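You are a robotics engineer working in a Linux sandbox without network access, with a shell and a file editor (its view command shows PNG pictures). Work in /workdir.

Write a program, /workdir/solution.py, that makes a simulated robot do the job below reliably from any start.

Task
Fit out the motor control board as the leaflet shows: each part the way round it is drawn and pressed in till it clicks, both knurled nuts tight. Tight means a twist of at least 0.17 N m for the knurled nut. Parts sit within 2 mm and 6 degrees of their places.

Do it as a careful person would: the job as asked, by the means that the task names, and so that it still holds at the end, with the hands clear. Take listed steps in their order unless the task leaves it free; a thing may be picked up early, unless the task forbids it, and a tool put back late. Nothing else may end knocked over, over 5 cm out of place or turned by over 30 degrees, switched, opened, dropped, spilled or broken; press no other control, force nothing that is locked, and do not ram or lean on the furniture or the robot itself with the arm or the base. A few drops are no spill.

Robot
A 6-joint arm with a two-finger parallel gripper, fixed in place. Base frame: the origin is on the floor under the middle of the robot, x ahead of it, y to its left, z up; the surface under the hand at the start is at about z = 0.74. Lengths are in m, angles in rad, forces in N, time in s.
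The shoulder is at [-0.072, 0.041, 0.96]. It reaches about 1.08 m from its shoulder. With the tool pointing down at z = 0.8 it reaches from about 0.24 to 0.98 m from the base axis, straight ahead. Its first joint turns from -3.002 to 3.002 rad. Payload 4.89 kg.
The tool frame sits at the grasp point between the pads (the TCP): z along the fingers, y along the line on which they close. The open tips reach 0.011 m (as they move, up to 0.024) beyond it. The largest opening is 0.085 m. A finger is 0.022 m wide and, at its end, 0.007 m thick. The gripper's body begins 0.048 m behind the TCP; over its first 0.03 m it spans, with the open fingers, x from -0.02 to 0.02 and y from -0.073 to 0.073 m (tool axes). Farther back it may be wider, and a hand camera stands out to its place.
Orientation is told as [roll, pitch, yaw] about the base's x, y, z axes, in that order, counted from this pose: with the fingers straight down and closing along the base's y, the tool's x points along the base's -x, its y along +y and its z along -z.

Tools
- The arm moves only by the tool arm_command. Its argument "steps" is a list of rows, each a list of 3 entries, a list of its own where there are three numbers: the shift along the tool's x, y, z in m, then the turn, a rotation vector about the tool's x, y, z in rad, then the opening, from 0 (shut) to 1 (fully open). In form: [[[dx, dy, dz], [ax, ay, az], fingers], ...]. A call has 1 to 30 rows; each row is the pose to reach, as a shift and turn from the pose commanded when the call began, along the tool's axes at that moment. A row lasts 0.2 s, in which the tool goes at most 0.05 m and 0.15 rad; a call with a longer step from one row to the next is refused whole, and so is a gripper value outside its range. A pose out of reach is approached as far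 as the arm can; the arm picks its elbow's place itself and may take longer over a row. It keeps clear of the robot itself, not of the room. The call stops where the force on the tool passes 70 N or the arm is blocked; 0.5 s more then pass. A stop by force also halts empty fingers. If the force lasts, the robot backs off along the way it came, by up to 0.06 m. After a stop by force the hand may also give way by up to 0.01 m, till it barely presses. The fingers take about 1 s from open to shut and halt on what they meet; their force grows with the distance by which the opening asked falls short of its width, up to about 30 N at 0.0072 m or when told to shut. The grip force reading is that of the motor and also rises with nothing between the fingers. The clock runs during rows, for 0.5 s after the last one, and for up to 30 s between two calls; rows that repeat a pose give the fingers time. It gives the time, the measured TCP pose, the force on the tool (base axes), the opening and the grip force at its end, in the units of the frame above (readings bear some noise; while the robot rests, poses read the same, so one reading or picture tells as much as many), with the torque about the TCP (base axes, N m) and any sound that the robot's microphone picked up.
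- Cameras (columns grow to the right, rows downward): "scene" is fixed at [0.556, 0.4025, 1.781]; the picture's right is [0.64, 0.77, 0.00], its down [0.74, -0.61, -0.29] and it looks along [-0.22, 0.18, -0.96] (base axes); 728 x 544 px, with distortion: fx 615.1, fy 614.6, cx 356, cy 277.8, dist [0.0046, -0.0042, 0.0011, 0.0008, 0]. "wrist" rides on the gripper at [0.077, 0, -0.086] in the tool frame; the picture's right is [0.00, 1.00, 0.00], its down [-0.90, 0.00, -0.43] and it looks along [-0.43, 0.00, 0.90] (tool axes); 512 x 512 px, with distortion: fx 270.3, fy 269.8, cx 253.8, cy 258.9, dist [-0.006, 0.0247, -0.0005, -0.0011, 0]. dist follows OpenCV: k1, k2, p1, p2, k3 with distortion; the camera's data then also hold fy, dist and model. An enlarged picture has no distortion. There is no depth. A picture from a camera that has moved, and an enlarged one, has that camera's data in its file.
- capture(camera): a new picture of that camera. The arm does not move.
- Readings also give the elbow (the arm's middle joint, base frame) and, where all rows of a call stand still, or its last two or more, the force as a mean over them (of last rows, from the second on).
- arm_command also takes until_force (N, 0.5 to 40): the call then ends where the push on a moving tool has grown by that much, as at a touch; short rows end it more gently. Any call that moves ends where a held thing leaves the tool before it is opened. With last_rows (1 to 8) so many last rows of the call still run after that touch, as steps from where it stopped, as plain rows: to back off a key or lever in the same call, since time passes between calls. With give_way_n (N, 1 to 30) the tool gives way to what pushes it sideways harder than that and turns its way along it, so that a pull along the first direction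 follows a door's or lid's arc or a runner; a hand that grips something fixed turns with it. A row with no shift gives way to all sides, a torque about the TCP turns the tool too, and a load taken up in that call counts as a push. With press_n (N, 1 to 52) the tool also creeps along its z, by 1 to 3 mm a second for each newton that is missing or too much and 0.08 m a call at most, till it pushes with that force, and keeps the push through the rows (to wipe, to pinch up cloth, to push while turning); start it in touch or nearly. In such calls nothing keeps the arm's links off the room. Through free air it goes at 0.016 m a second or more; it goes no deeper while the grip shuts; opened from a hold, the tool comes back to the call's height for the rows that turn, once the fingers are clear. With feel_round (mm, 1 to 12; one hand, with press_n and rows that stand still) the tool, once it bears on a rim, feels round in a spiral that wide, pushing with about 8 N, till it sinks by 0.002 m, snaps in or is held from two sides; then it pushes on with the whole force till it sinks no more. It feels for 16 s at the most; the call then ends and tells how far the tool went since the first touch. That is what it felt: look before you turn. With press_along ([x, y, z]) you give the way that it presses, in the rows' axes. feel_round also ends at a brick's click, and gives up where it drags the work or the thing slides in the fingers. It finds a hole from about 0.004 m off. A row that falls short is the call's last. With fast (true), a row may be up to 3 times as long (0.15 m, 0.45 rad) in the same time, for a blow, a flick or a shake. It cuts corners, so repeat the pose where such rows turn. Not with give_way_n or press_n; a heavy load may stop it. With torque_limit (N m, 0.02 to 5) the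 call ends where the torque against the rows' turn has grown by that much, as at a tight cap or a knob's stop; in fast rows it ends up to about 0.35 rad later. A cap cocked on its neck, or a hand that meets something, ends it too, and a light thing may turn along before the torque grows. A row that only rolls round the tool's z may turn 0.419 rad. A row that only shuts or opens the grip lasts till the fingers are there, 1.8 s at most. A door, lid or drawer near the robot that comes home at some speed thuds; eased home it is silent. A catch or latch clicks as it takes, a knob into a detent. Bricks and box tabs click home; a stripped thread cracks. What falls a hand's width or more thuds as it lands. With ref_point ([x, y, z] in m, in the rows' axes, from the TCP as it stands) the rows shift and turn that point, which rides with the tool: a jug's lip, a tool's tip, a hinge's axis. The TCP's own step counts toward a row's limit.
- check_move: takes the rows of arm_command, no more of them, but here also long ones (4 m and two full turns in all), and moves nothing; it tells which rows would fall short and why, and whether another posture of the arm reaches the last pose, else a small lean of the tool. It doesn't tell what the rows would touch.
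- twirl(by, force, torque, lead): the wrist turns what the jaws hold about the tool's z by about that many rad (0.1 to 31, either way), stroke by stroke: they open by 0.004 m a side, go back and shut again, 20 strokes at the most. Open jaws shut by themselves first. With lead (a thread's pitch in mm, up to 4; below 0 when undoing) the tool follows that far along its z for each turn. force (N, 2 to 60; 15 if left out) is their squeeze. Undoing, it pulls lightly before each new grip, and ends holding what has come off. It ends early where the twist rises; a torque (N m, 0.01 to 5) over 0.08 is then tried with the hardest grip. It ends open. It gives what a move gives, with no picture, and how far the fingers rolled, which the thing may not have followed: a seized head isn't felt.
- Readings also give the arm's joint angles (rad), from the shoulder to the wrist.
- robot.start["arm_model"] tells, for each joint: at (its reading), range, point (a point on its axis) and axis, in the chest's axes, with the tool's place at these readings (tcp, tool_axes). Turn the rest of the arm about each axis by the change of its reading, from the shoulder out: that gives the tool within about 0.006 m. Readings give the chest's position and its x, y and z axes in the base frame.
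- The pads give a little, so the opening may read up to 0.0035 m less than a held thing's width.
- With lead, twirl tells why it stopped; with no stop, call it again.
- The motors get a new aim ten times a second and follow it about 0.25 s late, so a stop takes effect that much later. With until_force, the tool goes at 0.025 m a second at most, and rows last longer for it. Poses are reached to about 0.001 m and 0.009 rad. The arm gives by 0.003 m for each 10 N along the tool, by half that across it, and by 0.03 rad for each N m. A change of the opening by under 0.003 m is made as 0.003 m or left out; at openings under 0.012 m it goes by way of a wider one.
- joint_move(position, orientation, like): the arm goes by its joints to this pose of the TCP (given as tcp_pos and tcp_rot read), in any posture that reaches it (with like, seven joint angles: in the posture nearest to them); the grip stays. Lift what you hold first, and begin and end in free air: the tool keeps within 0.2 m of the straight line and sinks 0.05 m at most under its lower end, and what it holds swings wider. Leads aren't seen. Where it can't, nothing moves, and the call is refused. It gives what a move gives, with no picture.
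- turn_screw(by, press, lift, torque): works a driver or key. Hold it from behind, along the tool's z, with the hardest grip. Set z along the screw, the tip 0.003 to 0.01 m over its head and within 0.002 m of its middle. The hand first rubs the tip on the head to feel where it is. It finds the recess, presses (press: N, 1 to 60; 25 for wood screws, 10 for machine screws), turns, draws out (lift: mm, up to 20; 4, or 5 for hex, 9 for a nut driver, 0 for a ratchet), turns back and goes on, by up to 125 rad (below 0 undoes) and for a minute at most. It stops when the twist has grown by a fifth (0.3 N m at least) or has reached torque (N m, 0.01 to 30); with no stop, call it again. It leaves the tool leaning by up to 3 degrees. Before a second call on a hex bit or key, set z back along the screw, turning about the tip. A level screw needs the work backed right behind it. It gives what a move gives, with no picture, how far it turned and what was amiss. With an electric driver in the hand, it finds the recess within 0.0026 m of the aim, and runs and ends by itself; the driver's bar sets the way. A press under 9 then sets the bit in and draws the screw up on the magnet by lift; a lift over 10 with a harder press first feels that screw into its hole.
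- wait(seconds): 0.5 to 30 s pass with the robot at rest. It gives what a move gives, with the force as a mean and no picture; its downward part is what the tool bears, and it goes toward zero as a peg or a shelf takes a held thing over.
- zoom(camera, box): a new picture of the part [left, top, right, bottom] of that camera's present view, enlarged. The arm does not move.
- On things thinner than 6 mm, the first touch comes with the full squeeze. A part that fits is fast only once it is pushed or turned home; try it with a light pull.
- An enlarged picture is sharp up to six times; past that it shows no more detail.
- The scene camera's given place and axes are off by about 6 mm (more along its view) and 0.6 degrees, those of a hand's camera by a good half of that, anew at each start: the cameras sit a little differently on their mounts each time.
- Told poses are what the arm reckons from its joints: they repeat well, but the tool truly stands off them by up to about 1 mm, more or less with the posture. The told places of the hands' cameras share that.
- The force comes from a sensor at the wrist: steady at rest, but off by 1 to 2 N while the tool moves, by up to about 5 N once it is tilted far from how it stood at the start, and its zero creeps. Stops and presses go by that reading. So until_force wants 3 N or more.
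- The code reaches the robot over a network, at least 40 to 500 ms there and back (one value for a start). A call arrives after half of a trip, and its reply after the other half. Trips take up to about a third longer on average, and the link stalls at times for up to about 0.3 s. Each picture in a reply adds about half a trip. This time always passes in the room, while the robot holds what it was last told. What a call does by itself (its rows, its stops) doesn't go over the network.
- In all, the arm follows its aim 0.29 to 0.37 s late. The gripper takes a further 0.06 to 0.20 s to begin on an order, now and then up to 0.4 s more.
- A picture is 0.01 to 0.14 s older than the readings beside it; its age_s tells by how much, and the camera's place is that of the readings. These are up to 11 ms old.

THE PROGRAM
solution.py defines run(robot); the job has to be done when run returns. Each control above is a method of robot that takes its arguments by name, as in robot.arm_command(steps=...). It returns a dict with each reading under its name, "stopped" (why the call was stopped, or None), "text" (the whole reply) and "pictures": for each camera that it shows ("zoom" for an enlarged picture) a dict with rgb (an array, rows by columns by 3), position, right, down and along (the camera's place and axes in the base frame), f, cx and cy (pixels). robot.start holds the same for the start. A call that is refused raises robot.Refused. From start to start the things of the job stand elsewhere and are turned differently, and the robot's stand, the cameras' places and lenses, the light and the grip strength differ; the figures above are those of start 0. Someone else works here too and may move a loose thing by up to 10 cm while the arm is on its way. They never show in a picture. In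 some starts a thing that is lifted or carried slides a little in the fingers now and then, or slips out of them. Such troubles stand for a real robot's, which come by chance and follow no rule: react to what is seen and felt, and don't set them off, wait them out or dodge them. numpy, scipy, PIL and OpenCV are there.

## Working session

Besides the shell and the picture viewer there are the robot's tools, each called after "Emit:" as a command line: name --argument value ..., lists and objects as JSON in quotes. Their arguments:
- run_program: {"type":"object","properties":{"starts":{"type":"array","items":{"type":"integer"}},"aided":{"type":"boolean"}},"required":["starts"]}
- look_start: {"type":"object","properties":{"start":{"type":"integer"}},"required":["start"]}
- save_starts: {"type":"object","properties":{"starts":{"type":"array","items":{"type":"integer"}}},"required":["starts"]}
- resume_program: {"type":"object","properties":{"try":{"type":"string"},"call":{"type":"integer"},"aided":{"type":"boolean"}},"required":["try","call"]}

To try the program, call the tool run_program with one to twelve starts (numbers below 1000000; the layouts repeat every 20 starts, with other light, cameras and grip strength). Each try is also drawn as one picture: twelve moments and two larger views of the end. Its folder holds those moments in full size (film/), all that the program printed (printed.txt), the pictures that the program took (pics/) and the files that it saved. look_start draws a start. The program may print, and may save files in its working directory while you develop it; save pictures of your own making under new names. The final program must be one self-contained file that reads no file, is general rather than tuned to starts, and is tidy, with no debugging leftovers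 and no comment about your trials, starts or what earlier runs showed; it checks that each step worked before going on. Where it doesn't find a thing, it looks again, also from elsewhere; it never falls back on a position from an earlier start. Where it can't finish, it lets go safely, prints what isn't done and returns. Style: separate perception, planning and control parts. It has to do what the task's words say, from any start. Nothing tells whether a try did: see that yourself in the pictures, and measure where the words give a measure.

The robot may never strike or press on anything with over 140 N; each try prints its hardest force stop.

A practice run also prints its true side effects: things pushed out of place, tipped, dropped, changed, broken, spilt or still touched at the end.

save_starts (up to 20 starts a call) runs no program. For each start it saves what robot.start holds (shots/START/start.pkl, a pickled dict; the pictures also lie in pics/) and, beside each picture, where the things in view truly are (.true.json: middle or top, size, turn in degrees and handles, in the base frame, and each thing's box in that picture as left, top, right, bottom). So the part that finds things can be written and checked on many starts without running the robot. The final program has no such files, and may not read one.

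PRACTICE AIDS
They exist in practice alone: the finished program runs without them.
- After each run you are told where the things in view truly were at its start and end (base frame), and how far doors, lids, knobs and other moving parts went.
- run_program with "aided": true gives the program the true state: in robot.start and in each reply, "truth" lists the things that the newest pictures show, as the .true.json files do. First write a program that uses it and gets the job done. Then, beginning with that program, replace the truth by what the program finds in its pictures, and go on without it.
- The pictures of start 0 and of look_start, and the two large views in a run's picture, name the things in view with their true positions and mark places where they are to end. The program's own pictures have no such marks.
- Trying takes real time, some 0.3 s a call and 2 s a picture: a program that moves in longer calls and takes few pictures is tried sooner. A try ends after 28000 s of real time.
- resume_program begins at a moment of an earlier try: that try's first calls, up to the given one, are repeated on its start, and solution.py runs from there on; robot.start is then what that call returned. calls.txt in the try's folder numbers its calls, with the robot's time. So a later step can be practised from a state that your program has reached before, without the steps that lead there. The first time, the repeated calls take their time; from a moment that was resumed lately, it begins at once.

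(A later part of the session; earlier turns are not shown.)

```bash
cd /workdir/dev; cat p7_arm.py p8_survey.py p9_hand.py
```

```text
# ======================================================================================
# Control: the arm, the cameras and the order of the work.
# ======================================================================================

MOUNT = pose(rot(EY * -0.4453) @ rot(EZ * np.pi / 2), (0.077, 0, -0.087))


class Trouble(Exception):
    """A step did not go as it should; the caller tries it another way."""


class Arm:
    """Moves the tool along lists of poses. tool is where it would stand if nothing pushed on it."""
    GIVE = 0.4 * MM

    def __init__(self, robot):
        self.robot, self.reading = robot, robot.start
        self.tool, self.opening = self.measured(), FULL_GAP
        self.load = Boxes.of([])
        self.sounds = []

    def measured(self):
        return pose(Rotation.from_euler("xyz", self.reading["tcp_rot"]).as_matrix() @ DOWN, self.reading["tcp_pos"])

    @property
    def gap(self):
        return self.reading["finger_gap"]

    @property
    def force(self):
        return np.array(self.reading.get("mean force", self.reading["contact_force"]))

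    def boxes(self):
        return hand_boxes(max(self.gap, self.opening)) + self.load

    def _note(self, reading):
        self.reading = reading
        self.sounds.append(str(reading.get("heard", "")))
        return reading["stopped"]

    def follow(self, poses, **options):
        """Runs through the poses; returns why the robot stopped early, or None."""
        for first in range(0, len(poses), 30):
            part = poses[first:first + 30]
            local = inv(self.tool) @ np.array(part)
            steps = [[T[:3, 3].tolist(), rotvec(T[:3, :3]).tolist(), self.opening / FULL_GAP] for T in local]
            stopped = self._note(self.robot.arm_command(steps=steps, **options))
            self.tool = self.measured() if stopped else part[-1]
            if stopped:
                return stopped
        return None

    def glide(self, target, step=0.02, settle=1, **options):
        return self.follow(line(self.tool, target, step) + [target] * settle, **options)

    def shift(self, by, step=0.02, settle=0, **options):
        return self.glide(shifted(self.tool, by), step, settle, **options)

    def feel(self, target, force=4.0):
        """Goes slowly to a pose, more slowly at the end; tells whether it touched something on the way."""
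        way = (target - self.tool)[:3, 3]
        near = shifted(target, -unit(way) * min(6 * MM, np.linalg.norm(way)))
        return bool(self.follow(line(self.tool, near, 4 * MM, 0.03) + line(near, target, 1 * MM), until_force=force))

    def set_gap(self, opening):
        self.opening = min(max(opening, 0.0), FULL_GAP)
        self.follow([self.tool] * 3)

    def twirl(self, **options):
        self._note(self.robot.twirl(**options))
        self.tool, self.opening = self.measured(), self.gap
        return self.reading["text"]

    def travel(self, space, target):
        """Goes to a pose on a way that is clear."""
        way = plan_way(space, self.tool, target, self.boxes())
        if way is None:
            raise Trouble("no clear way")
        stopped = self.follow(way + [target])
        if stopped or distance_between(self.measured(), target) > 4 * MM or angle_between(self.measured(), target) > 0.03:
            self.tool = self.measured()
            raise Trouble(stopped or "the arm fell short")


@dataclass
class Shot:
    rgb: np.ndarray
    tool: np.ndarray
    lens: tuple
    gap: float


def camera_pose(picture):
    U, _, V = np.linalg.svd(np.c_[picture["right"], picture["down"], picture["along"]])
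    return pose(U @ V, picture["position"])


class Eyes:
    """Takes pictures, and brings the hand camera to where it sees a point."""

    def __init__(self, robot, arm, world):
        self.robot, self.arm, self.world = robot, arm, world
        self.mount, self.gains = MOUNT, None
        picture = robot.start["pictures"]["wrist"]
        self.lens, self.width = (picture["f"], picture["cx"], picture["cy"]), len(picture["rgb"])

    def scene(self):
        picture = self.robot.capture(camera="scene")["pictures"]["scene"]
        rgb = picture["rgb"]
        return View(rgb * balance([rgb]), camera_pose(picture), picture["f"], picture["cx"], picture["cy"])

    def shoot(self, point, radius):
        """An enlarged picture of what lies within a radius of a point."""
        view = View(np.zeros((1, 1, 3)), self.arm.tool @ self.mount, *self.lens)
        half = int(np.clip(radius * view.f / view.to_camera(point)[2], self.width / 12 + 1, self.width / 2))
        middle = np.clip(np.round(view.project(point)), half, self.width - half).astype(int)
        box = np.r_[middle - half, middle + half].tolist()
        picture = self.robot.zoom(camera="wrist", box=box)["pictures"]["zoom"]
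        self.arm.tool = camera_pose(picture) @ inv(MOUNT)
        return Shot(picture["rgb"], self.arm.tool, (picture["f"], picture["cx"], picture["cy"]), self.arm.gap)

    def view(self, shot, known=(), mount=None):
        gap = round(shot.gap, 3)
        return View(shot.rgb * self.gains, shot.tool @ (self.mount if mount is None else mount), *shot.lens,
                    [(hand_shape(gap), shot.tool), (pads_shape(gap), shot.tool)], known)

    def look(self, point, radius, distance, count=1, lean=33, headroom=0.035, taken=()):
        """Shots of a point from up to so many sides."""
        space, shots = Space(self.world, headroom=headroom), []
        eyes = [apply(shot.tool, self.mount[:3, 3]) for shot in taken]
        frame = max(0.12, 0.75 - 1.3 * radius / distance)
        for _ in range(count + 2):
            tool = plan_look(space, self.mount, self.arm.tool, point, distance, eyes, (lean,), frame, self.arm.boxes())
            if tool is None or len(shots) == count:
                break
            eyes.append(apply(tool, self.mount[:3, 3]))
            with suppress(Trouble):
                self.arm.travel(space, tool)
                shots.append(self.shoot(point, radius))
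        return shots


class Survey:
    """Finds the fixtures and the loose parts, and keeps the world up to date."""
    ABOVE_ALL = 0.29

    def __init__(self, arm, eyes, world):
        self.arm, self.eyes, self.world = arm, eyes, world
        self.shots, self.map = [], None

    def find_fixtures(self):
        world = self.world
        self._glimpse()
        for margin in (0.15, 0.17, 0.25):
            self._fly_over(margin)
            self.eyes.gains = balance([shot.rgb for shot in self.shots])
            self._place_fixtures(BOARD, *MATS, LEAFLET)
            if len(world.fixtures) == 4 and not self._unseen(0.1).any():
                break
        if BOARD not in world.fixtures or LEAFLET not in world.fixtures:
            raise Trouble("the board and its leaflet were not found")
        self._calibrate()
        self._place_fixtures(*MATS, LEAFLET)

    def _glimpse(self):
        """Finds board and mats roughly with the scene camera, swinging the arm aside if it hides them."""
        start = self.arm.tool
        for swing in (-35, 35, -70, 70, None):
            view = self.eyes.scene()
            self.map = TableMap([view], view.on_plane(view.centre, self.world.table), 0.75, self.world.table)
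            self._fit_fixtures(BOARD, *MATS)
            if BOARD in self.world.fixtures:
                return
            if swing is None:
                raise Trouble("the board was not found")
            with suppress(Trouble):
                aside = pose(p=SHOULDER_POINT) @ pose(rot(EZ * swing * DEG)) @ pose(p=-SHOULDER_POINT) @ start
                self.arm.travel(Space(self.world, headroom=self.ABOVE_ALL), aside)

    def _fit_fixtures(self, *kinds):
        world = self.world
        for kind in kinds:
            self.map.expect(world.known(*[world.fixtures.get(other) for other in kinds[kinds.index(kind):]]))
            allowed = self.map.distance(world.board.T[:3, 3]) < 0.28 if kind is LEAFLET else True
            fit = self.map.find_fixture(kind, allowed)
            if fit:
                world.fixtures[kind] = Thing(kind, fit.T, 8 * MM if kind is LEAFLET else 0.0)
        self.map.expect(world.known())

    def _place_fixtures(self, *kinds):
        world = self.world
        self.map = TableMap([self.eyes.view(shot) for shot in self.shots], world.board.T[:3, 3], 0.72, world.table)
        self._fit_fixtures(*kinds)
        world.clutter = self.map.boxes(self.map.clutter() & ~self.map.near(self._work_things(), 0.02), 0.07)

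    def _work_things(self):
        return [thing for kind, thing in self.world.fixtures.items() if kind is not LEAFLET]

    def _unseen(self, margin):
        """The cells round the work that no shot has shown from above."""
        cells = self.map.near(self._work_things(), margin) & (self.map.distance(SHOULDER_POINT) < 1.08)
        for shot in self.shots:
            view = View(shot.rgb, shot.tool @ self.eyes.mount, *shot.lens)
            cells &= ~view.shows(self.map.points, 12) | (self.map.distance(view.eye) > 0.33)
        return cells

    def _fly_over(self, margin, area=True):
        """Takes shots from high up till the table round the work is covered."""
        centres = self.map.near(self._work_things(), margin - 0.09)
        headroom = 0.1 if LEAFLET in self.world.fixtures else self.ABOVE_ALL
        for _ in range(24):
            gain = ndimage.uniform_filter((self._unseen(margin) & area) * 1.0, int(0.32 / self.map.PITCH), mode="constant")
            gain *= centres * (1 - 0.6 * self.map.distance(self.arm.tool[:3, 3]).clip(0, 1))
            if gain.max() < 0.008:
                return
            point = self.map.points[self.map.peaks(gain, 0, 1)[0]]
            centres &= self.map.distance(point) > 0.06
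            self.shots += self.eyes.look(point, 0.21, 0.42, lean=5, headroom=headroom)

    def _calibrate(self):
        eyes, arm, world = self.eyes, self.arm, self.world
        boards = eyes.look(apply(world.board.T, 0.02 * EZ), 0.115, 0.25, 4, lean=25)
        if len(boards) < 2:
            raise Trouble("the board cannot be looked at closely")
        arm.set_gap(0.05)
        arm.follow([arm.tool] * 2)
        pads = [eyes.shoot(apply(arm.tool, [0, s * (arm.gap / 2 + 3 * MM), finger_tip(arm.gap) - 18 * MM]), 28 * MM)
                for s in (-1, 1)]
        eyes.mount, world.board.T = calibrate(MOUNT, world.board.T, [eyes.view(shot) for shot in boards],
                                              [eyes.view(shot) for shot in pads], arm.gap)
        world.table = world.board.T[2, 3]
        arm.set_gap(FULL_GAP)

    def find_parts(self, kinds, margins=(0.16, 0.16, 0.3)):
        """Looks for the missing parts of these kinds, each time afresh and farther out."""
        for margin in margins:
            if not set(kinds) & set(self.world.missing()):
                return
            if not self.shots:
                self._fly_over(margin)
                self._place_fixtures()
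            self.shots = []
            self._follow_hints(self.map, kinds, self.map.near(self._work_things(), margin) & ~self.map.clutter())

    def find_near(self, point, kind):
        """Looks for a part that was last at this point, from near by at first."""
        world = self.world
        for reach, distance, lean in ((0.06, 0.24, 5), (0.14, 0.32, 5), (0.14, 0.32, 22)):
            if kind not in world.missing():
                return
            reach += kind.shape.radius
            shots = self.eyes.look(np.r_[point[:2], world.table + 0.01], reach, distance, 1 if reach < 0.1 else 2, lean)
            if shots:
                table = TableMap([self.eyes.view(shot) for shot in shots], point, reach + 0.1, world.table)
                self._follow_hints(table, [kind], table.distance(point) < reach)
        self.find_parts([kind], (0.16, 0.3))

    def _follow_hints(self, table, kinds, allowed):
        """Inspects the places where a map shows the colours of missing parts."""
        world = self.world
        table.expect(world.known())
        allowed = allowed & table.table_top()
        for kind in sorted(kinds, key=lambda kind: -kind.shape.area):
            misses = 0
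            while kind in world.missing() and misses < 3:
                point = table.hint(kind, allowed)
                if point is None:
                    break
                thing = self.inspect(point, [other for other in world.missing() if (other is BRIDGE) == (kind is BRIDGE)])
                if thing is None:
                    misses += 1
                    allowed &= table.distance(point) > 0.8 * kind.shape.radius
                elif np.linalg.norm(thing.middle - point) < 10 * MM:
                    allowed &= table.distance(point) > 10 * MM
                table.expect(world.known())

    def inspect(self, point, kinds):
        """Looks closely at a point; the part that lies there is added to the world and returned."""
        world, shots = self.world, []
        radius = max(kind.shape.radius for kind in kinds) + 16 * MM
        for count in (3, 2):
            shots = self.eyes.look(point, radius, 0.19 if radius < 0.05 else 0.24, count, taken=shots) + shots[:1]
            views = [self.eyes.view(shot, world.known()) for shot in shots]
            if sum(strange_area(view, point) for view in views) <= 60 * MM ** 2 * len(views):
                note("nothing at", point)
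                return None
            found = identify(kinds, views, point, world.table)
            note("inspect", point, len(shots), found and (found[0].name, found[1]))
            if found:
                world.loose.append(Thing(found[0], found[1].T))
                return world.loose[-1]
        return None

    def free_spots(self):
        """Points on bare table in easy reach where a part can be turned over, the handiest first."""
        table, world = self.map, self.world
        table.expect(world.known())
        bare = table.table_top() & ~table.clutter() & (table.strange() < 0.5) & ~table.near(world.fixtures.values(), 0)
        room = ndimage.distance_transform_edt(bare) * table.PITCH
        merit = 3 * np.minimum(room, 0.09) - 0.3 * table.distance(world.board.T[:3, 3])
        merit -= np.maximum(np.abs(table.distance(SHOULDER_POINT) - 0.56) - 0.08, 0)
        cells = table.peaks(np.where(room > 0.035, merit, -np.inf), 0.055, 10)
        return [np.r_[table.points[cell][:2], world.table] for cell in cells if room[cell] > 0.035]


class Hand:
    """Takes a part, watches how it sits in the jaws, and lets it go. held is its pose in the tool's frame."""

    def __init__(self, arm, eyes, world):
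        self.arm, self.eyes, self.world = arm, eyes, world
        self.kind, self.held, self.width = None, None, 0.0

    @property
    def part(self):
        return self.arm.tool @ self.held

    def take(self, thing, move):
        arm = self.arm
        arm.opening = move.opening
        arm.travel(Space(self.world), shifted(thing.T @ move.hold, move.back * STAND_OFF))
        self._sight(thing)
        for short in (8 * MM, 0):
            target = thing.T @ move.hold
            if arm.feel(shifted(target, move.back * short), 5) and distance_between(arm.tool, target) > 2 * MM:
                arm.glide(shifted(target, move.back * STAND_OFF))
                raise Trouble("the fingers met something")
            if short:
                self._sight(thing)
        arm.set_gap(0)
        note('gripped', arm.gap * 1e3, move.width * 1e3, str(arm.force))
        if not -3.5 * MM < arm.gap - move.width < 2 * MM:
            arm.set_gap(move.opening)
            arm.shift(move.back * STAND_OFF)
            raise Trouble("the jaws did not close on the part")
        self.world.loose.remove(thing)
        self.kind, self.width = thing.kind, arm.gap
        self._hold(inv(move.hold))
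        arm.shift(10 * MM * EZ, 3 * MM)
        arm.shift(15 * MM * EZ)

    def _sight(self, thing):
        """Makes sure that a part lies as it is thought to, and corrects its pose."""
        kind = thing.kind
        view = self.eyes.view(self.eyes.shoot(thing.middle, kind.shape.radius + 12 * MM), self.world.known(thing))
        fit = polish(kind, thing.T, [view], (4, 2.5, 1.5, 1), (thing.T, stiffness(np.array([1.5, 1.5, 0.5]) * MM, 0.04)))
        seen = shifted(fit.T, fit.slips[0])
        note('sight', fit, (seen - thing.T)[:3, 3], angle_between(seen, thing.T) / DEG)
        if not convincing(fit):
            raise Trouble("the part does not lie as it did")
        thing.T = seen

    def _hold(self, held):
        self.held = held
        self.arm.load = Boxes.of(self.kind.shape.boxes).at(held)

    def watch(self, radius):
        """Takes a picture of the held part, corrects its pose in the jaws, and returns the shot."""
        kind = self.kind
        shot = self.eyes.shoot(apply(self.part, kind.shape.middle * [1, 1, 0]), radius)
        views, T = [self.eyes.view(shot, self.world.known())], self.part
        prior = T, stiffness(np.array([0.8, 0.4, 0.8]) * MM, [0.02, 0.08, 0.02], shot.tool)
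        pixels = np.array([4, 2.5, 1.5, 1]) * grain(kind)
        fit = appraise(kind.shape, refine(kind.shape, T, views, pixels, prior, 1e-6), views, pixels[-1])
        held = inv(shot.tool) @ fit.T
        note('watch', fit, (held - self.held)[:3, 3], rotvec(held[:3, :3] @ self.held[:3, :3].T))
        self._hold(held)
        return shot

    def carry(self, T):
        self.arm.travel(Space(self.world), T @ inv(self.held))

    def unload(self, rest):
        """Backs off till the force on the tool is about what it was in free air."""
        for _ in range(3):
            push = self.arm.force - rest
            if np.linalg.norm(push) < 1.2:
                break
            self.arm.shift(push * [0.4, 0.4, 0.9] * Arm.GIVE, settle=2)

    def let_go(self, spare=5 * MM):
        self.arm.set_gap(self.width + spare)
        self.kind, self.arm.load = None, Boxes.of([])

    def set_down(self, goal):
        arm, kind = self.arm, self.kind
        self.carry(shifted(goal, HOVER * EZ))
        self.watch(kind.shape.radius + 12 * MM)
        arm.glide(shifted(goal, 6 * MM * EZ) @ inv(self.held), settle=2)
        rest = arm.force
        touched = arm.feel(shifted(goal, -3 * MM * EZ) @ inv(self.held), 3)
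        note('down', touched, (self.part - goal)[:3, 3], str(arm.force - rest))
        arm.follow([arm.tool] * 2)
        self.unload(rest)
        note('unloaded', (self.part - goal)[:3, 3], str(arm.force - rest))
        self.let_go(8 * MM)
        self.world.loose.append(Thing(kind, goal))
        arm.shift(35 * MM * unit(EZ - arm.tool[:3, 2]), 8 * MM)
        return self.world.loose[-1]


class Fitter:
    """Puts the held part into its place on the board."""

    def __init__(self, arm, eyes, world, hand):
        self.arm, self.eyes, self.world, self.hand = arm, eyes, world, hand

    def line_up(self, place, entry):
        """Brings the part to just above its place, by what the camera shows of both."""
        hand, board = self.hand, self.world.board
        hand.carry(shifted(board.T @ place, HOVER * EZ))
        for _ in range(4):
            shot = hand.watch(max(50 * MM, hand.kind.shape.radius + 15 * MM))
            views = [self.eyes.view(shot, self.world.known(board) + [(hand.kind.shape, hand.part)])]
            fit = refine(BOARD.shape, board.T, views, np.array([1, 0.6, 0.4, 0.25]) * MM,
                         (board.T, stiffness(1.5 * MM, 0.004)), 1e-6)
            appraise(BOARD.shape, fit, views, 0.25 * MM)
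            note('board', fit, (fit.T @ place - board.T @ place)[:3, 3])
            board.T = fit.T
            above = shifted(board.T @ place, (entry + 4 * MM) * EZ)
            off = distance_between(above, hand.part)
            self.arm.glide(above @ inv(hand.held), 8 * MM, settle=2)
            if off < 2 * MM:
                return

    def height(self, place):
        return (self.arm.measured() @ self.hand.held - self.world.board.T @ place)[2, 3]

    def press(self, place, most=32):
        """Pushes down harder and harder, yielding sideways, till the part clicks."""
        arm = self.arm
        rest, heard = arm.force, len(arm.sounds)
        arm.feel(self.world.board.T @ place @ inv(self.hand.held), 3)
        for _ in range(24):
            push = arm.force - rest
            note('  press', self.height(place) * 1e3, str(push), arm.sounds[-1])
            if "snap" in "".join(arm.sounds[heard:]) or push[2] > most or self.height(place) < -3 * MM:
                break
            arm.shift(push * [0.35, 0.35, 0] * Arm.GIVE - 1.3 * MM * EZ, settle=2)
        self.hand.unload(rest)
        return "snap" in "".join(arm.sounds[heard:])
```

```bash
cd /workdir/dev; cat dbg.py e.py embed.py x6.py x8.py t_plan.py; head -c 1500 st.py; echo; tail -c 1200 st.py
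```

```text
import pickle, time
np.set_printoptions(precision=1, suppress=True, linewidth=200)
DBG = dict(shots=[], arm=None)
def fmt(a):
    if isinstance(a, Fit): return 'fit(s%.2f c%.2f e%.2f sh%.2f %s tilt %.0f)' % (a.score, a.colour, a.edges, a.shown, a.T[:3, 3] * 1e3, np.arccos(np.clip(a.T[2, 2], -1, 1)) / DEG)
    if isinstance(a, np.ndarray): return str(a * 1e3)
    if isinstance(a, tuple): return ' '.join(fmt(x) for x in a)
    if isinstance(a, float): return '%.2f' % a
    return str(a)
def note(*a):
    print('[p%d c%d t%.0f]' % (len(DBG['shots']), DBG.get('calls', 0), DBG['arm'].reading['clock'] if DBG['arm'] else 0), fmt(a), flush=True, file=DBG.get('notes'))
_shoot = Eyes.shoot
def shoot(self, point, radius):
    s = _shoot(self, point, radius); DBG['shots'].append(dict(tool=s.tool, lens=s.lens, gap=s.gap, point=point, radius=radius, world=dump_world(self.world))); return s
Eyes.shoot = shoot
ALLK = {k.name: k for k in [*PART_KINDS, BOARD, *MATS, LEAFLET]}
def dump_world(w):
    return dict(table=w.table, fixtures=[(t.kind.name, t.T.copy(), t.doubt) for t in w.fixtures.values()], loose=[(t.kind.name, t.T.copy(), t.doubt) for t in w.loose], seated=dict(w.seated), clutter=(w.clutter.centre, w.clutter.axes, w.clutter.half))
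def load_world(w, d):
    w.table = d['table']; w.fixtures = {ALLK[n]: Thing(ALLK[n], T, x) for n, T, x in d['fixtures']}; w.loose = [Thing(ALLK[n], T, x) for n, T, x in d['loose']]; w.seated = dict(d['seated']); w.clutter = Boxes(*d['clutter'])
class Counted:
    def __init__(s, robot): s.r = robot; s.start = robot.start; s.Refused = robot.Refused; s.log = open('texts.txt', 'w'); DBG['notes'] = open('notes.txt', 'w'); DBG['shots'] = []; DBG['calls'] = 0
    def __getattr__(s, name):
        def call(**k):
            r = getattr(s.r, name)(**k); DBG['calls'] = DBG.get('calls', 0) + 1
            if name not in ('zoom', 'capture'): s.log.write('%d %s %s rows %d | %s\n' % (DBG['calls'], name, {a: b for a, b in k.items() if a != 'steps'}, len(k.get('steps', ())), r['text'].replace('\n', ' / '))); s.log.flush()
            return r
        return call
def save_state(eyes, world):
    pickle.dump(dict(shots=DBG['shots'], mount=eyes.mount, gains=eyes.gains, world=dump_world(world), lens=eyes.lens, spots=getattr(world, 'spots', None)), open('state.pkl', 'wb'))
import os,sys; os.chdir('/workdir/dev'); sys.path.insert(0,'/workdir/dev')
from d import *
ex(open('/workdir/dev/base.txt').read()+' dbg t_dev',globals())
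np.set_printoptions(precision=2,suppress=True,linewidth=170)
class Run:
    def __init__(s,name):
        s.dir=glob.glob(f'/workdir/runs/{name}*')[0] if not os.path.exists(f'/workdir/runs/{name}') else f'/workdir/runs/{name}'; s.st=pickle.load(open(s.dir+'/state.pkl','rb')); s.files=sorted(glob.glob(s.dir+'/pics/*_zoom.png'),key=lambda f:int(os.path.basename(f).split('_')[0])); s.n=len(s.st['shots']); s.files=s.files[len(s.files)-s.n:]
        s.mount,s.gains=s.st['mount'],s.st['gains']
    def shot(s,i): d=s.st['shots'][i]; return Shot(np.array(Image.open(s.files[i]).convert('RGB')),d['tool'],d['lens'],d['gap'])
    def world(s,i=None): w=World(); load_world(w,s.st['world'] if i is None else s.st['shots'][i]['world']); return w
    def view(s,i,known=None): return Eyes.view(s,s.shot(i),s.world(i).known() if known is None else known)
    def point(s,i): return s.st['shots'][i]['point']
# usage: embed.py run1 run2 ... -> st.py
exec(open('/workdir/dev/e.py').read())
import base64,zlib
out=pickle.load(open('embedded.pkl','rb')) if os.path.exists('embedded.pkl') else {}
for name in sys.argv[1:]:
    r=Run(name); s=int(name.split('start')[1]); w=r.world()
    sv=Survey(None,None,w); idx=[i for i,d in enumerate(r.st['shots']) if d['radius']==.21]
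    spots=r.st.get("spots")
    if spots is None: sv.map=TableMap([r.view(i,[]) for i in idx],w.board.T[:3,3],.72,w.table); spots=sv.free_spots()
    print(s,len(spots),end="; ")
    st=pickle.load(open(f'/workdir/shots/{s}/start.pkl','rb'))
    out[s]=dict(key=list(st['tcp_pos']),mount=r.mount,gains=r.gains,world=r.st['world'],spots=spots)
pickle.dump(out,open('embedded.pkl','wb'))
def plain(x):
    if isinstance(x,np.ndarray): return ('nd',x.tolist(),str(x.dtype))
    if isinstance(x,np.generic): return x.item()
    if isinstance(x,dict): return {k:plain(v) for k,v in x.items()}
    if isinstance(x,(list,tuple)): return [plain(v) for v in x]
    return x
open('st.py','w').write('''
import base64, zlib
def _un(x):
    if isinstance(x, tuple): return np.array(x[1], x[2])
    if isinstance(x, dict): return {k: _un(v) for k, v in x.items()}
    return [_un(v) for v in x] if isinstance(x, list) else x
EMB = _un(pickle.loads(zlib.decompress(base64.b64decode(%r))))
def restore(robot, eyes, world):
    n, d = min(EMB.items(), key=lambda kv: np.linalg.norm(np.array(kv[1]['key']) - robot.start['tcp_pos']))
    eyes.mount, eyes.gains = d['mount'], d['gains']; load_world(world, d['world']); world.spots = d['spots']; return n
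''' % base64.b64encode(zlib.compress(pickle.dumps(plain(out)))).decode())
def run(robot):
    robot=Counted(robot); arm=Arm(robot); DBG['arm']=arm; w=World(); eyes=Eyes(robot,arm,w); sv=Survey(arm,eyes,w); t0=time.time()
    try:
        sv.find_fixtures(); note('fixtures',len(sv.shots),*[(k.name,t.T[:3,3],yaw_of(t.T)/DEG) for k,t in w.fixtures.items()])
        sv.find_parts(PART_KINDS,(.16,.16)); w.spots=sv.free_spots()
        print(len(DBG['shots']),'missing',[k.name for k in w.missing()],int(time.time()-t0),int(time.process_time()))
    finally: save_state(eyes,w)
def run(robot):
    robot=Counted(robot); arm=Arm(robot); DBG['arm']=arm; w=World(); eyes=Eyes(robot,arm,w); n=restore(robot,eyes,w)
    hand=Hand(arm,eyes,w); fitter=Fitter(arm,eyes,w,hand); sv=Survey(arm,eyes,w)
    try:
      for num in {5:(14,15,16),7:(14,15,16)}.get(n,(0,1,4,5,10,11,12,13)):
        kind,place=PLACES[num]
        thing=max([t for t in w.loose if t.kind is kind],key=lambda t:t.T[2,2] if num!=1 else -t.T[2,2])
        for k in range(4):
          try:
            t0=time.time(); move=MovePlanner(w,thing,w.board.T@place,w.spots).plan()
            if move is None: note(kind.name,'no plan'); break
            a,b=thing.T@move.hold,move.goal@move.hold
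            note('====',kind.name,'plan %.1fs'%(time.time()-t0),'lean %.0f %.0f'%(np.sign(a[2,0])*lean_of(a)/DEG,np.sign(b[2,0])*lean_of(b)/DEG),move.fits,move.width*1e3,move.opening*1e3,move.cost)
            hand.take(thing,move)
            if not move.fits: thing=hand.set_down(move.goal); continue
            goal=inv(w.board.T)@move.goal
            entry=(POST_TOP if num>=14 else SEAT)*MM-place[2,3]-kind.shape.low[2]
            fitter.line_up(goal,entry)
            if num<14: note('click',fitter.press(goal))
            else:
                rest=arm.force; t=arm.feel(shifted(w.board.T@goal,-2*MM*EZ)@inv(hand.held),3); note('touch',t,fitter.height(goal)*1e3,str(arm.force-rest))
                arm.follow([arm.tool]*2); hand.unload(rest); note('unl',fitter.height(goal)*1e3,str(arm.force-rest)); hand.watch(50*MM)
                if kind is NUT:
                    for j in range(5):
                        txt=arm.twirl(by=25,force=15,torque=.22,lead=1.); note('twirl',fitter.height(goal)*1e3,str(arm.force-rest),txt.replace('\n',' / '))
                        eyes.shoot(apply(w.board.T@goal,EZ*.01),.03)
                        if 'twist' in txt or 'torque' in txt.replace('wrist_torque',''): break
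            hand.let_go(); arm.shift(40*MM*EZ); eyes.shoot(apply(w.board.T@goal,kind.shape.middle),50*MM); w.seated[num]=goal
            break
          except Trouble as e:
            note('TROUBLE',str(e))
            if hand.kind: raise
            w.loose.remove(thing); thing=sv.inspect(thing.middle,[kind])
            if thing is None: break
    finally: save_state(eyes,w)
exec(open('/workdir/dev/e.py').read())
EMB=pickle.load(open('embedded.pkl','rb'))
def way(w,A,B,boxes,tag,without=()):
    t0=time.time(); p=plan_way(Space(w),A,B,boxes)
    if p is None: print('      NO WAY',tag); return ''
    h=max(T[2,3] for T in p)-w.table
    return ' %s^%.0f'%(tag,h*1e3) if h>.13 else ''
for s in map(int,sys.argv[1:]):
    w=World(); load_world(w,EMB[s]['world']); w.spots=EMB[s]['spots']; tool=pose(DOWN,[.5,.3,1.]); out=[]; T0=time.time(); n=0
    for t in w.loose:
        if t.kind is NUT: t.T=levelled(t.T)
    for num,(kind,place) in enumerate(PLACES):
        line_=kind.name.split()[0][:4]+':'
        for k in range(5):
            opts=[(MovePlanner(w,t,place).plan(),t) for t in w.loose if t.kind is kind]; opts=[o for o in opts if o[0]]
            if not opts:
                t=[t for t in w.loose if t.kind is kind][0]; print('   start',s,'NO PLAN',kind.name,t.middle,'tilt %.0f'%(np.arccos(t.T[2,2])/DEG)); w.loose.remove(t); w.seated[num]=place; break
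            m,t=min(opts,key=lambda o:o[0].cost); a,b=t.T@m.hold,m.goal.T@m.hold; n+=1
            line_+='[%s%.0f>%.0f%s c%.1f'%('' if m.opening-m.width>.009 else '!'*(1+(m.opening-m.width<.005)),np.sign(a[2,0])*lean_of(a)/DEG,np.sign(b[2,0])*lean_of(b)/DEG,'H' if m.goal.fixture and m.goal.turns_left==0 else '',m.cost-6*(1+m.goal.turns_left))
            line_+=way(w,tool,shifted(a,m.back*STAND_OFF),hand_boxes(m.opening),'to'); w.loose.remove(t)
            line_+=way(w,shifted(a,LIFT*EZ),shifted(b,(HOVER if m.goal.fixture else LIFT)*EZ),hand_boxes(m.width)+Boxes.of(kind.shape.boxes).at(inv(m.hold)),'carry')+']'
            tool=shifted(b,LIFT*EZ)
            if m.goal.turns_left<0: w.seated[num]=inv(w.board.T)@m.goal.T; break
            w.loose.append(Thing(kind,m.goal.T))
        out.append(line_)
    print(s,'%d moves %.0fs'%(n,time.time()-T0),' '.join(out),flush=True)

import base64, zlib
def _un(x):
    if isinstance(x, tuple): return np.array(x[1], x[2])
    if isinstance(x, dict): return {k: _un(v) for k, v in x.items()}
    return [_un(v) for v in x] if isinstance(x, list) else x
EMB = _un(pickle.loads(zlib.decompress(base64.b64decode('eJzsfXdYVUnTpyAoihEDJhRQDBhBCQJyQMUmqEQBQZCM5BwkKMGACIhEUZAkSBIlRzkEFRTJGZSccxQBge3Duc6MvKDzztxvd59d/WOeO1T16f51VVdXdXWwIfMkXUKyBPtn7bFfCPuP01It1esech77AfJSr3TXcOsDgHw+tzL0/FF7gAzx0spmbmNTdSLX0TPRNfZwItVVwXgxdtQyfSrKorgFoL0lfqclhjcAtK646kzBofsAiWsCKyNSDqnOfXZgNq7MgKkZoLZbWppk8rMBcmVPwGFDhQsAFb01c4N9I98cH2rCHG1ddL0Z+4zK6brznQDpLSli36u8C6CJQlrx64PfzfEtIfxb4AcyiP9QVXVarqatp2jMesLjrocTubqihq6RxzXyueYM1bxsnGMe+rrLZu7HMNlX7Mf3QseZ5wqZ6Rlqq3hgPURurKikreoBkI6o4r2rQ144UahpmBubGKoaEfrCiVxJT9FQBa+BgHl6e5rqRoDIbkrdee64MkD2RG0dnk7yAkg5DYnD1S4cCyq7iUP3W+wDrMC3+6vf3gEov98+5mUPKwDSTq7rZm/Ci/PtqciWpBA4AxD+x2PbV/W/xArMKn6KqPqjUf+sb/6gY8WdKLRV1YxpdRSNf0SymV4ECkMm+FTmjFY3QNi3er47pXcTIDEvUp49y2XDWygTnL/u2LnyuQLUQ+yHAcJmNMgQIsUDkUjKPFtzrQfnY19bHKEuEg5QNusvm8z79s0hSRGzGIRIQrZXxBlvIQaSFYYa6tf+E8rUPdVXXABRaKtSrdsQDxByfyR5Yug0QJraDpbrDzTiTVRoK79qj6bMFbjVdEscoHQ1jX5o0zSEIstZ8KbnBs5H/mZIxHqvEUDoqpaqPhFLm4My6WqxHkIJzdfceSeJGFCWa6sqqmmr/ggkS9ctcCccMhdjXZcyLQGomXJCt1TtIahd9JezSoya8JFnYposKDaejhWIB82M3gCxVHOOb2pxA0h39JhJok0yzmeGkDBLekrBIX072ZnJzgsrEN1UckIJAnkprkM2tfcfAkFslC6UDoV/g38m19bTM1L9PmDW6BvqKasaGekZ0irPHzkz9Y/9LAEi7Buh7/d+GKAnDxxaLp8Axfbo8xrtsJjXeOcLe5PZXf6qNSek4ktqUN+uRFlmpMqOAKTzVuWLz0w4H3KSz4r1+AS0Klci+kSV1iXMDbUgxLQF8nGfLYh
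k5AuHud1wj765YDZYMjcVeXwpOmjLyl0U7L+DzBjVS0Ntt/EQOUPQZQyYfPw+UtF+/Rj7PVcJOJ4zM3umcwGHQ+L4z4MbAA9j0kHKFTNtcqJrcCk3RzsRu6YzxjvbdSCM+huZht2zLWguoNvmeqLA+hcXbpUhOlxyHP5qTM/qNQ/CPn3SSldC9z4uCatj1G/4H5bGRSdrZHdkJ5VGtdbtgLT0udBUVW/mZn14Py5H0Rsapsw6qI6kttB6CMlhCb976As2iYqKoI/OHuDYE1xWEXIVL8K3SHWXVawfhEEk8oh6zhB3df2LNh9Jl+Fcbuk/eE3blboVaSBILZ4HLHVgySIc6Rl8YIIUFzvk+d3DJ6dHb4xIr1/fKYHHsg3E390ByGI+s4acOcTggiQl3mR+k/1cwvxHimvud5cgOVju4tmmKNnV5wW2hI4fOhsWuETcwpefGyUbHgwmRC+/0ZTkrYUpjdPCu3eR755CL9mQUpWWawMFWtd170ayYIHlKme91u9kccrGpcZtwUBKUkb57xBpUNxMq3SpBJsuUnUKQ3F6jcob/PCFym2uU1pNQ8jnkr0IlJ59TZMOR2Hfnavnm0Dnkgrx9Nzy+YFflS86ZrXeV+5O8FLy3VMFSBUsV/KsKCLh4F3F9EXrr9vdcQIt4pxYh/zfv1H8j/zP/8W/7rBoF4oe3nYI2yOcb7nsVJBP+PE+fL9NK2qBw6yTcAOOTS72mnpUuyNwiu/tumD/syyjP4jtRjSYLMjdu+q5iaegGkOhXjBK0G6IXZK6/sELuvQpsc+YGHto3R+7+XpvfFPhOFMvtXpC59VH5KzYnSoD4hqblxkboLMhcK+8du4sSzujCsNYc5QOHF+6Nla9OnfvGAJDrgT99dnwVWZC5jS88RPt7GEAfdn5XZl4ZOT/zRVPTvf8H7DkltQ=='))))
def restore(robot, eyes, world):
    n, d = min(EMB.items(), key=lambda kv: np.linalg.norm(np.array(kv[1]['key']) - robot.start['tcp_pos']))
    eyes.mount, eyes.gains = d['mount'], d['gains']; load_world(world, d['world']); world.spots = d['spots']; return n
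```

View /workdir/start0/pics/000_scene.png

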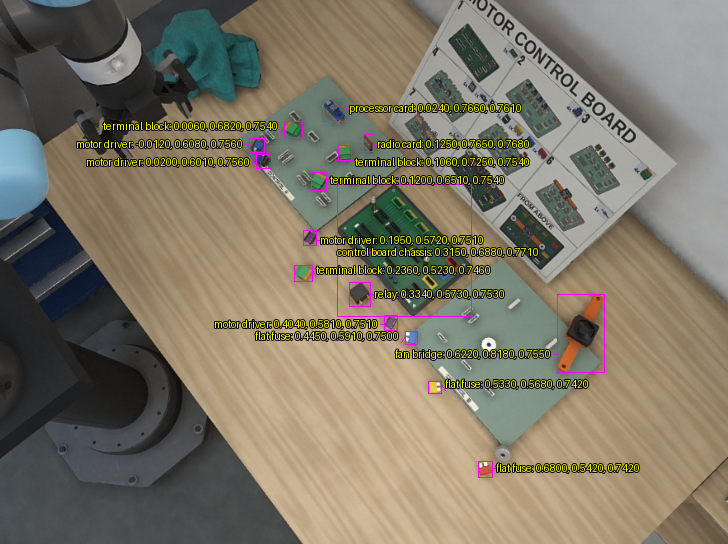

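```bash
cd /workdir/dev; cat d.py t_dev.py u.py | head -120; ls /workdir/runs | tail -40; ls /workdir/shots
```

```text
import glob,json,time,sys
from u import *
def ex(names,g):
    for f in names.split(): exec(compile(open(f'/workdir/dev/{f}.py').read(),f,'exec'),g)
def load9(run):
    log,tr=pickle.load(open(f'/workdir/runs/{run}/log.pkl','rb'))
    fs=sorted(glob.glob(f'/workdir/runs/{run}/pics/*_zoom.png')); assert len(fs)==len(log)
    for l,f in zip(log,fs): l['file']=f
    return log,tr
def rgb(l): return np.array(Image.open(l['file']).convert('RGB'))
np.set_printoptions(precision=2,suppress=True,linewidth=170)
from u import *
def camT(pic):
    C=np.c_[pic['right'],pic['down'],pic['along']]; U,_,V=np.linalg.svd(C); return pose(U@V,pic['position'])
def mkview(pic,X=np.eye(4),gain=1): return View(pic['rgb'].astype(np.float32)*np.float32(gain),camT(pic)@X,pic['f'],pic['cx'],pic['cy'])
def overlay(shape,T,view,rad=None,size=500,g=.7,pixel=None,more=()):
    c=apply(T,shape.middle); rad=rad or shape.radius*1.2
    v=view.around(c,rad,pixel or 1e-5); k=size/max(v.size)
    im=gam(np.clip(cv2.resize(v.rgb,None,fx=k,fy=k,interpolation=cv2.INTER_CUBIC),0,255),g)
    for s,t in [(shape,T),*more]:
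        e=Edges(s,t,v)
        for u in (v.project(e.points)+.5)*k-.5: cv2.circle(im,(int(round(u[0]*16)),int(round(u[1]*16))),14,(255,0,255),-1,cv2.LINE_AA,4)
    return im
def tune(build,P,free,groups,pixel,rounds=4,width=1.5,pri=3.):
    """groups: list of (pose, [views]); every view gets its own shift, every group its own pose"""
    P=dict(P); P0=dict(P); st=[[T.copy(),np.zeros((len(V),3))] for T,V in groups]
    for it in range(rounds):
        S=Shape(build(P)); D=[(Shape(build({**P,k:P[k]+.01})).quads-S.quads)/.01 for k in free]
        m=len(free); Hs=np.eye(m)/pri**2; gs=-np.array([P[k]-P0[k] for k in free])/pri**2
        for s,(T,V) in zip(st,groups):
            f=refine(S,s[0],V,[pixel],slips=s[1],slack=.5*MM); s[0],s[1]=f.T,f.slips
            n=m+6+3*len(V); H=np.zeros((n,n)); g=np.zeros(n); H[m+6:,m+6:]=np.eye(n-m-6)/(.5*MM)**2; g[m+6:]=-s[1].ravel()/(.5*MM)**2
            H[m:m+6,m:m+6]+=np.eye(6)
            piv=apply(f.T,S.middle)
            for k,v in enumerate(V):
                e=Edges(S,shifted(f.T,f.slips[k]),v.around(piv,S.radius+9*pixel,pixel))
                if len(e.points)<5: continue
                J=np.zeros((len(e.points),n)); J[:,m:m+6]=e.slopes(piv); J[:,m+6+3*k:m+9+3*k]=J[:,m:m+3]
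                fa,ed,sh=e.source
                for j,d in enumerate(D):
                    J[:,j]=np.sum(((d[fa,ed]*(1-sh[:,None])+d[fa,(ed+1)%4]*sh[:,None])@f.T[:3,:3].T)*J[:,m:m+3],1)
                o,w=e.pull(np.zeros(len(J)),width); w=w*.3
                H+=(J*w[:,None]).T@J; g+=J.T@(w*o)*(1+.8/width**2)
            K=H[:m,m:]@np.linalg.inv(H[m:,m:]); Hs+=H[:m,:m]-K@H[m:,:m]; gs+=g[:m]-K@g[m:]
        x=np.linalg.solve(Hs,gs)
        for k,d in zip(free,x): P[k]+=d
    sd=np.sqrt(np.diag(np.linalg.inv(Hs)))
    print(' '.join(f'{k}={P[k]:.2f}'+(f'(±{s:.1f})' if s>.1 else '') for k,s in zip(free,sd)))
    return P,st
import pickle, numpy as np, cv2, sys, glob
from PIL import Image, ImageDraw
def load(run): return pickle.load(open(f'/workdir/runs/{run}/log.pkl','rb'))
def sheet(imgs,cols,size=None,out='/tmp/a.png',labels=None):
    imgs=[Image.fromarray(np.ascontiguousarray(i)) if not isinstance(i,Image.Image) else i for i in imgs]
    if size: imgs=[i.resize((size,int(size*i.height/i.width)),Image.LANCZOS) for i in imgs]
    w=max(i.width for i in imgs); h=max(i.height for i in imgs)
    W=Image.new('RGB',(w*cols,h*((len(imgs)+cols-1)//cols)))
    for k,i in enumerate(imgs):
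        W.paste(i,((k%cols)*w,(k//cols)*h))
        if labels is not None: ImageDraw.Draw(W).text(((k%cols)*w+3,(k//cols)*h+3),str(labels[k]),fill=(255,255,0),stroke_width=1,stroke_fill=(0,0,0))
    W.save(out)
def proj(pic,P):
    d=np.asarray(P)-pic['position']; z=d@pic['along']; x=d@pic['right']/z; y=d@pic['down']/z
    if 'dist' in pic:
        k1,k2,p1,p2,_=pic['dist']; r=x*x+y*y; s=1+k1*r+k2*r*r
        x,y=x*s+2*p1*x*y+p2*(r+2*x*x),y*s+p1*(r+2*y*y)+2*p2*x*y
    return np.stack([pic['f']*x+pic['cx'],pic.get('fy',pic['f'])*y+pic['cy']],-1)
def ortho(pic,c,ex,ey,w,h,res):
    u=(np.arange(int(w/res))+.5)*res-w/2; v=h/2-(np.arange(int(h/res))+.5)*res
    P=np.array(c)+u[None,:,None]*np.array(ex)+v[:,None,None]*np.array(ey)
    m=proj(pic,P).astype(np.float32)
    return cv2.remap(pic['rgb'],m[...,0],m[...,1],cv2.INTER_CUBIC)
def truth(i):
    import json
    th={}
    for c in ('scene','wrist'):
        for t in json.load(open(f'/workdir/shots/{i}/pics/000_{c}.true.json'))['things']: th[(t['name'],tuple(t['centre']))]=t
    return list(th.values())
def start(i): return pickle.load(open(f'/workdir/shots/{i}/start.pkl','rb'))
def grid(img,w,h,res,step,c=(0,0),lab=2):
    im=Image.fromarray(img); d=ImageDraw.Draw(im,'RGBA')
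    for k in range(int(np.ceil((c[0]-w/2)/step)),int((c[0]+w/2)/step)+1):
        u=(k*step-c[0]+w/2)/res-.5; d.line([(u,0),(u,im.height)],fill=(255,255,255,110 if k%lab==0 else 45))
        if k%lab==0: d.text((u+2,0),f'{k*step*1000:.0f}',fill=(255,255,0),stroke_width=1,stroke_fill=(0,0,0))
    for k in range(int(np.ceil((c[1]-h/2)/step)),int((c[1]+h/2)/step)+1):
        u=(c[1]+h/2-k*step)/res-.5; d.line([(0,u),(im.width,u)],fill=(255,255,255,110 if k%lab==0 else 45))
        if k%lab==0: d.text((0,u),f'{k*step*1000:.0f}',fill=(255,255,0),stroke_width=1,stroke_fill=(0,0,0))
    return np.array(im)
def gam(im,g=.55): return (255*(im/255.)**g).astype(np.uint8)
006_start9
007_start1
008_start16
009_start0
009_start12
009_start15
009_start16
009_start19
009_start2
009_start4
009_start5
009_start7
009_start8
010_start0
010_start16
010_start5
010_start9
011_start0
011_start16
011_start4
011_start5
011_start7
011_start9
012_start9
013_start16
013_start5
013_start7
013_start9
014_start1
014_start10
014_start11
014_start12
014_start13
014_start14
014_start15
014_start17
014_start2
014_start3
014_start6
014_start8
0
1
10
11
12
13
14
15
16
17
18
19
2
3
4
5
6
7
8
9
```

```bash
cd /workdir/dev; export OMP_NUM_THREADS=1; (python3 t_plan.py 0 1 2 3 4 5 6 7 8 > /tmp/pa.txt 2>&1 &) ; python3 t_plan.py 9 10 11 12 13 14 15 16 17 > /tmp/pb.txt 2>&1; sleep 20; cat /tmp/pa.txt /tmp/pb.txt | grep -E "NO |moves" | cut -c1-110
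```

```text
   start 0 NO PLAN fan bridge [0.62 0.9  0.75] tilt 0
0 29 moves 13s moto:[!!-48>50 c5.8 to^248][-0>0 c0.4] moto:[49>-50 c5.5][-0>0 c0.4] moto:[-30>52 c2.6][48>-50 
1 30 moves 13s moto:[-45>45 c3.2 to^250][0>0 c0.4] moto:[-48>50 c3.4][0>0 c0.4] moto:[-48>50 c3.4][0>0 c0.4] m
   start 2 NO PLAN motor driver [0.57 0.71 0.75] tilt 126
2 31 moves 16s moto:[48>-50 c3.5 to^246][0>0 c0.4] moto:[2>2 c1.4][48>-50 c3.5][-0>-0 c0.4] moto:[-30>52 c2.6]
   start 3 NO PLAN motor driver [0.69 0.62 0.75] tilt 103
      NO WAY to
      NO WAY carry
3 32 moves 16s moto:[-2>-2 c1.3 to^238][-48>50 c3.4 carry^140][0>0 c0.4 to^140] moto:[35>-47 c2.7][48>-50 c3.5
      NO WAY carry
      NO WAY carry
      NO WAY carry
4 31 moves 15s moto:[-49>50 c3.4 to^235][-0>-0 c0.4] moto:[2>2 c1.4][-48>50 c3.4][-0>-0 c0.4 to^140] moto:[-30
   start 5 NO PLAN motor driver [0.36 0.54 0.75] tilt 103
   start 5 NO PLAN blue fuse [0.73 0.2  0.75] tilt 180
   start 5 NO PLAN red fuse [0.97 0.2  0.74] tilt 87
5 26 moves 16s moto:[-48>50 c3.4 to^247][-0>0 c0.4] moto:[-2>-2 c1.3][-48>50 c3.4][-0>0 c0.4] moto:[-30>52 c4.
      NO WAY carry
   start 6 NO PLAN blue fuse [0.53 0.27 0.74] tilt 86
6 32 moves 13s moto:[0>0 c0.5 to^245] moto:[!-48>50 c4.6][0>0 c0.4] moto:[-30>52 c2.7][48>-50 c3.5][0>0 c0.4] 
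7 33 moves 16s moto:[-2>-2 c1.4 to^236][48>-50 c3.5][0>0 c0.4 carry^140] moto:[-30>52 c2.6][-48>50 c3.4][0>0 c
      NO WAY carry
   start 8 NO PLAN yellow fuse [0.98 0.26 0.74] tilt 87
8 29 moves 17s moto:[-43>55 c4.5 to^253][0>0 c0.4 to^140] moto:[48>-50 c4.6][0>0 c0.4] moto:[-2>-2 c1.5][-48>5
      NO WAY carry
   start 9 NO PLAN red fuse [0.97 0.35 0.74] tilt 86
9 27 moves 16s moto:[-49>50 c3.5 to^242 carry^140][0>0 c0.4 to^140] moto:[-38>60 c4.3][0>0 c0.4 to^140] moto:[
10 35 moves 17s moto:[-1>-2 c1.4 to^247][-48>50 c3.4][0>-0 c0.4] moto:[17>17 c1.8][-48>50 c3.4][0>-0 c0.4] mot
   start 11 NO PLAN red fuse [ 0.87 -0.47  0.74] tilt 87
11 28 moves 13s moto:[53>-45 c4.6 to^250][0>0 c0.4] moto:[-30>52 c2.7][48>-50 c3.5 to^140][0>0 c0.4] moto:[-30
12 35 moves 15s moto:[!48>-50 c4.7 to^245][0>0 c0.4] moto:[-30>52 c2.6][-48>50 c3.4][0>0 c0.4] moto:[-30>52 c2
13 35 moves 18s moto:[-49>50 c3.4 to^241][-0>0 c0.4] moto:[-30>52 c2.7][48>-50 c3.5 carry^140][-0>0 c0.4] moto
      NO WAY carry
   start 14 NO PLAN yellow fuse [0.64 0.8  0.75] tilt 87
   start 14 NO PLAN red fuse [0.58 0.88 0.74] tilt 88
14 29 moves 14s moto:[3>3 c1.9 to^250][48>-50 c3.5][0>0 c0.4] moto:[-30>52 c2.7][-48>50 c3.4][0>0 c0.4] moto:[
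      NO WAY carry
15 33 moves 18s moto:[-48>50 c3.4 to^249 carry^140][0>0 c0.4 to^140] moto:[-30>52 c2.7][-48>50 c3.4][0>0 c0.4 
   start 16 NO PLAN yellow fuse [0.61 0.87 0.75] tilt 112
   start 16 NO PLAN blue fuse [0.43 0.7  0.75] tilt 180
16 28 moves 17s moto:[48>-50 c3.5 to^249][0>0 c0.4] moto:[-49>50 c4.0][-0>-0 c0.4] moto:[!!-48>55 c6.2][0>0 c0
      NO WAY carry
   start 17 NO PLAN red fuse [1.01 0.28 0.74] tilt 87
17 32 moves 18s moto:[2>2 c1.4 to^249][-48>50 c3.4][0>0 c0.4 to^140] moto:[-30>52 c2.6][-48>50 c3.4][0>0 c0.4 
```

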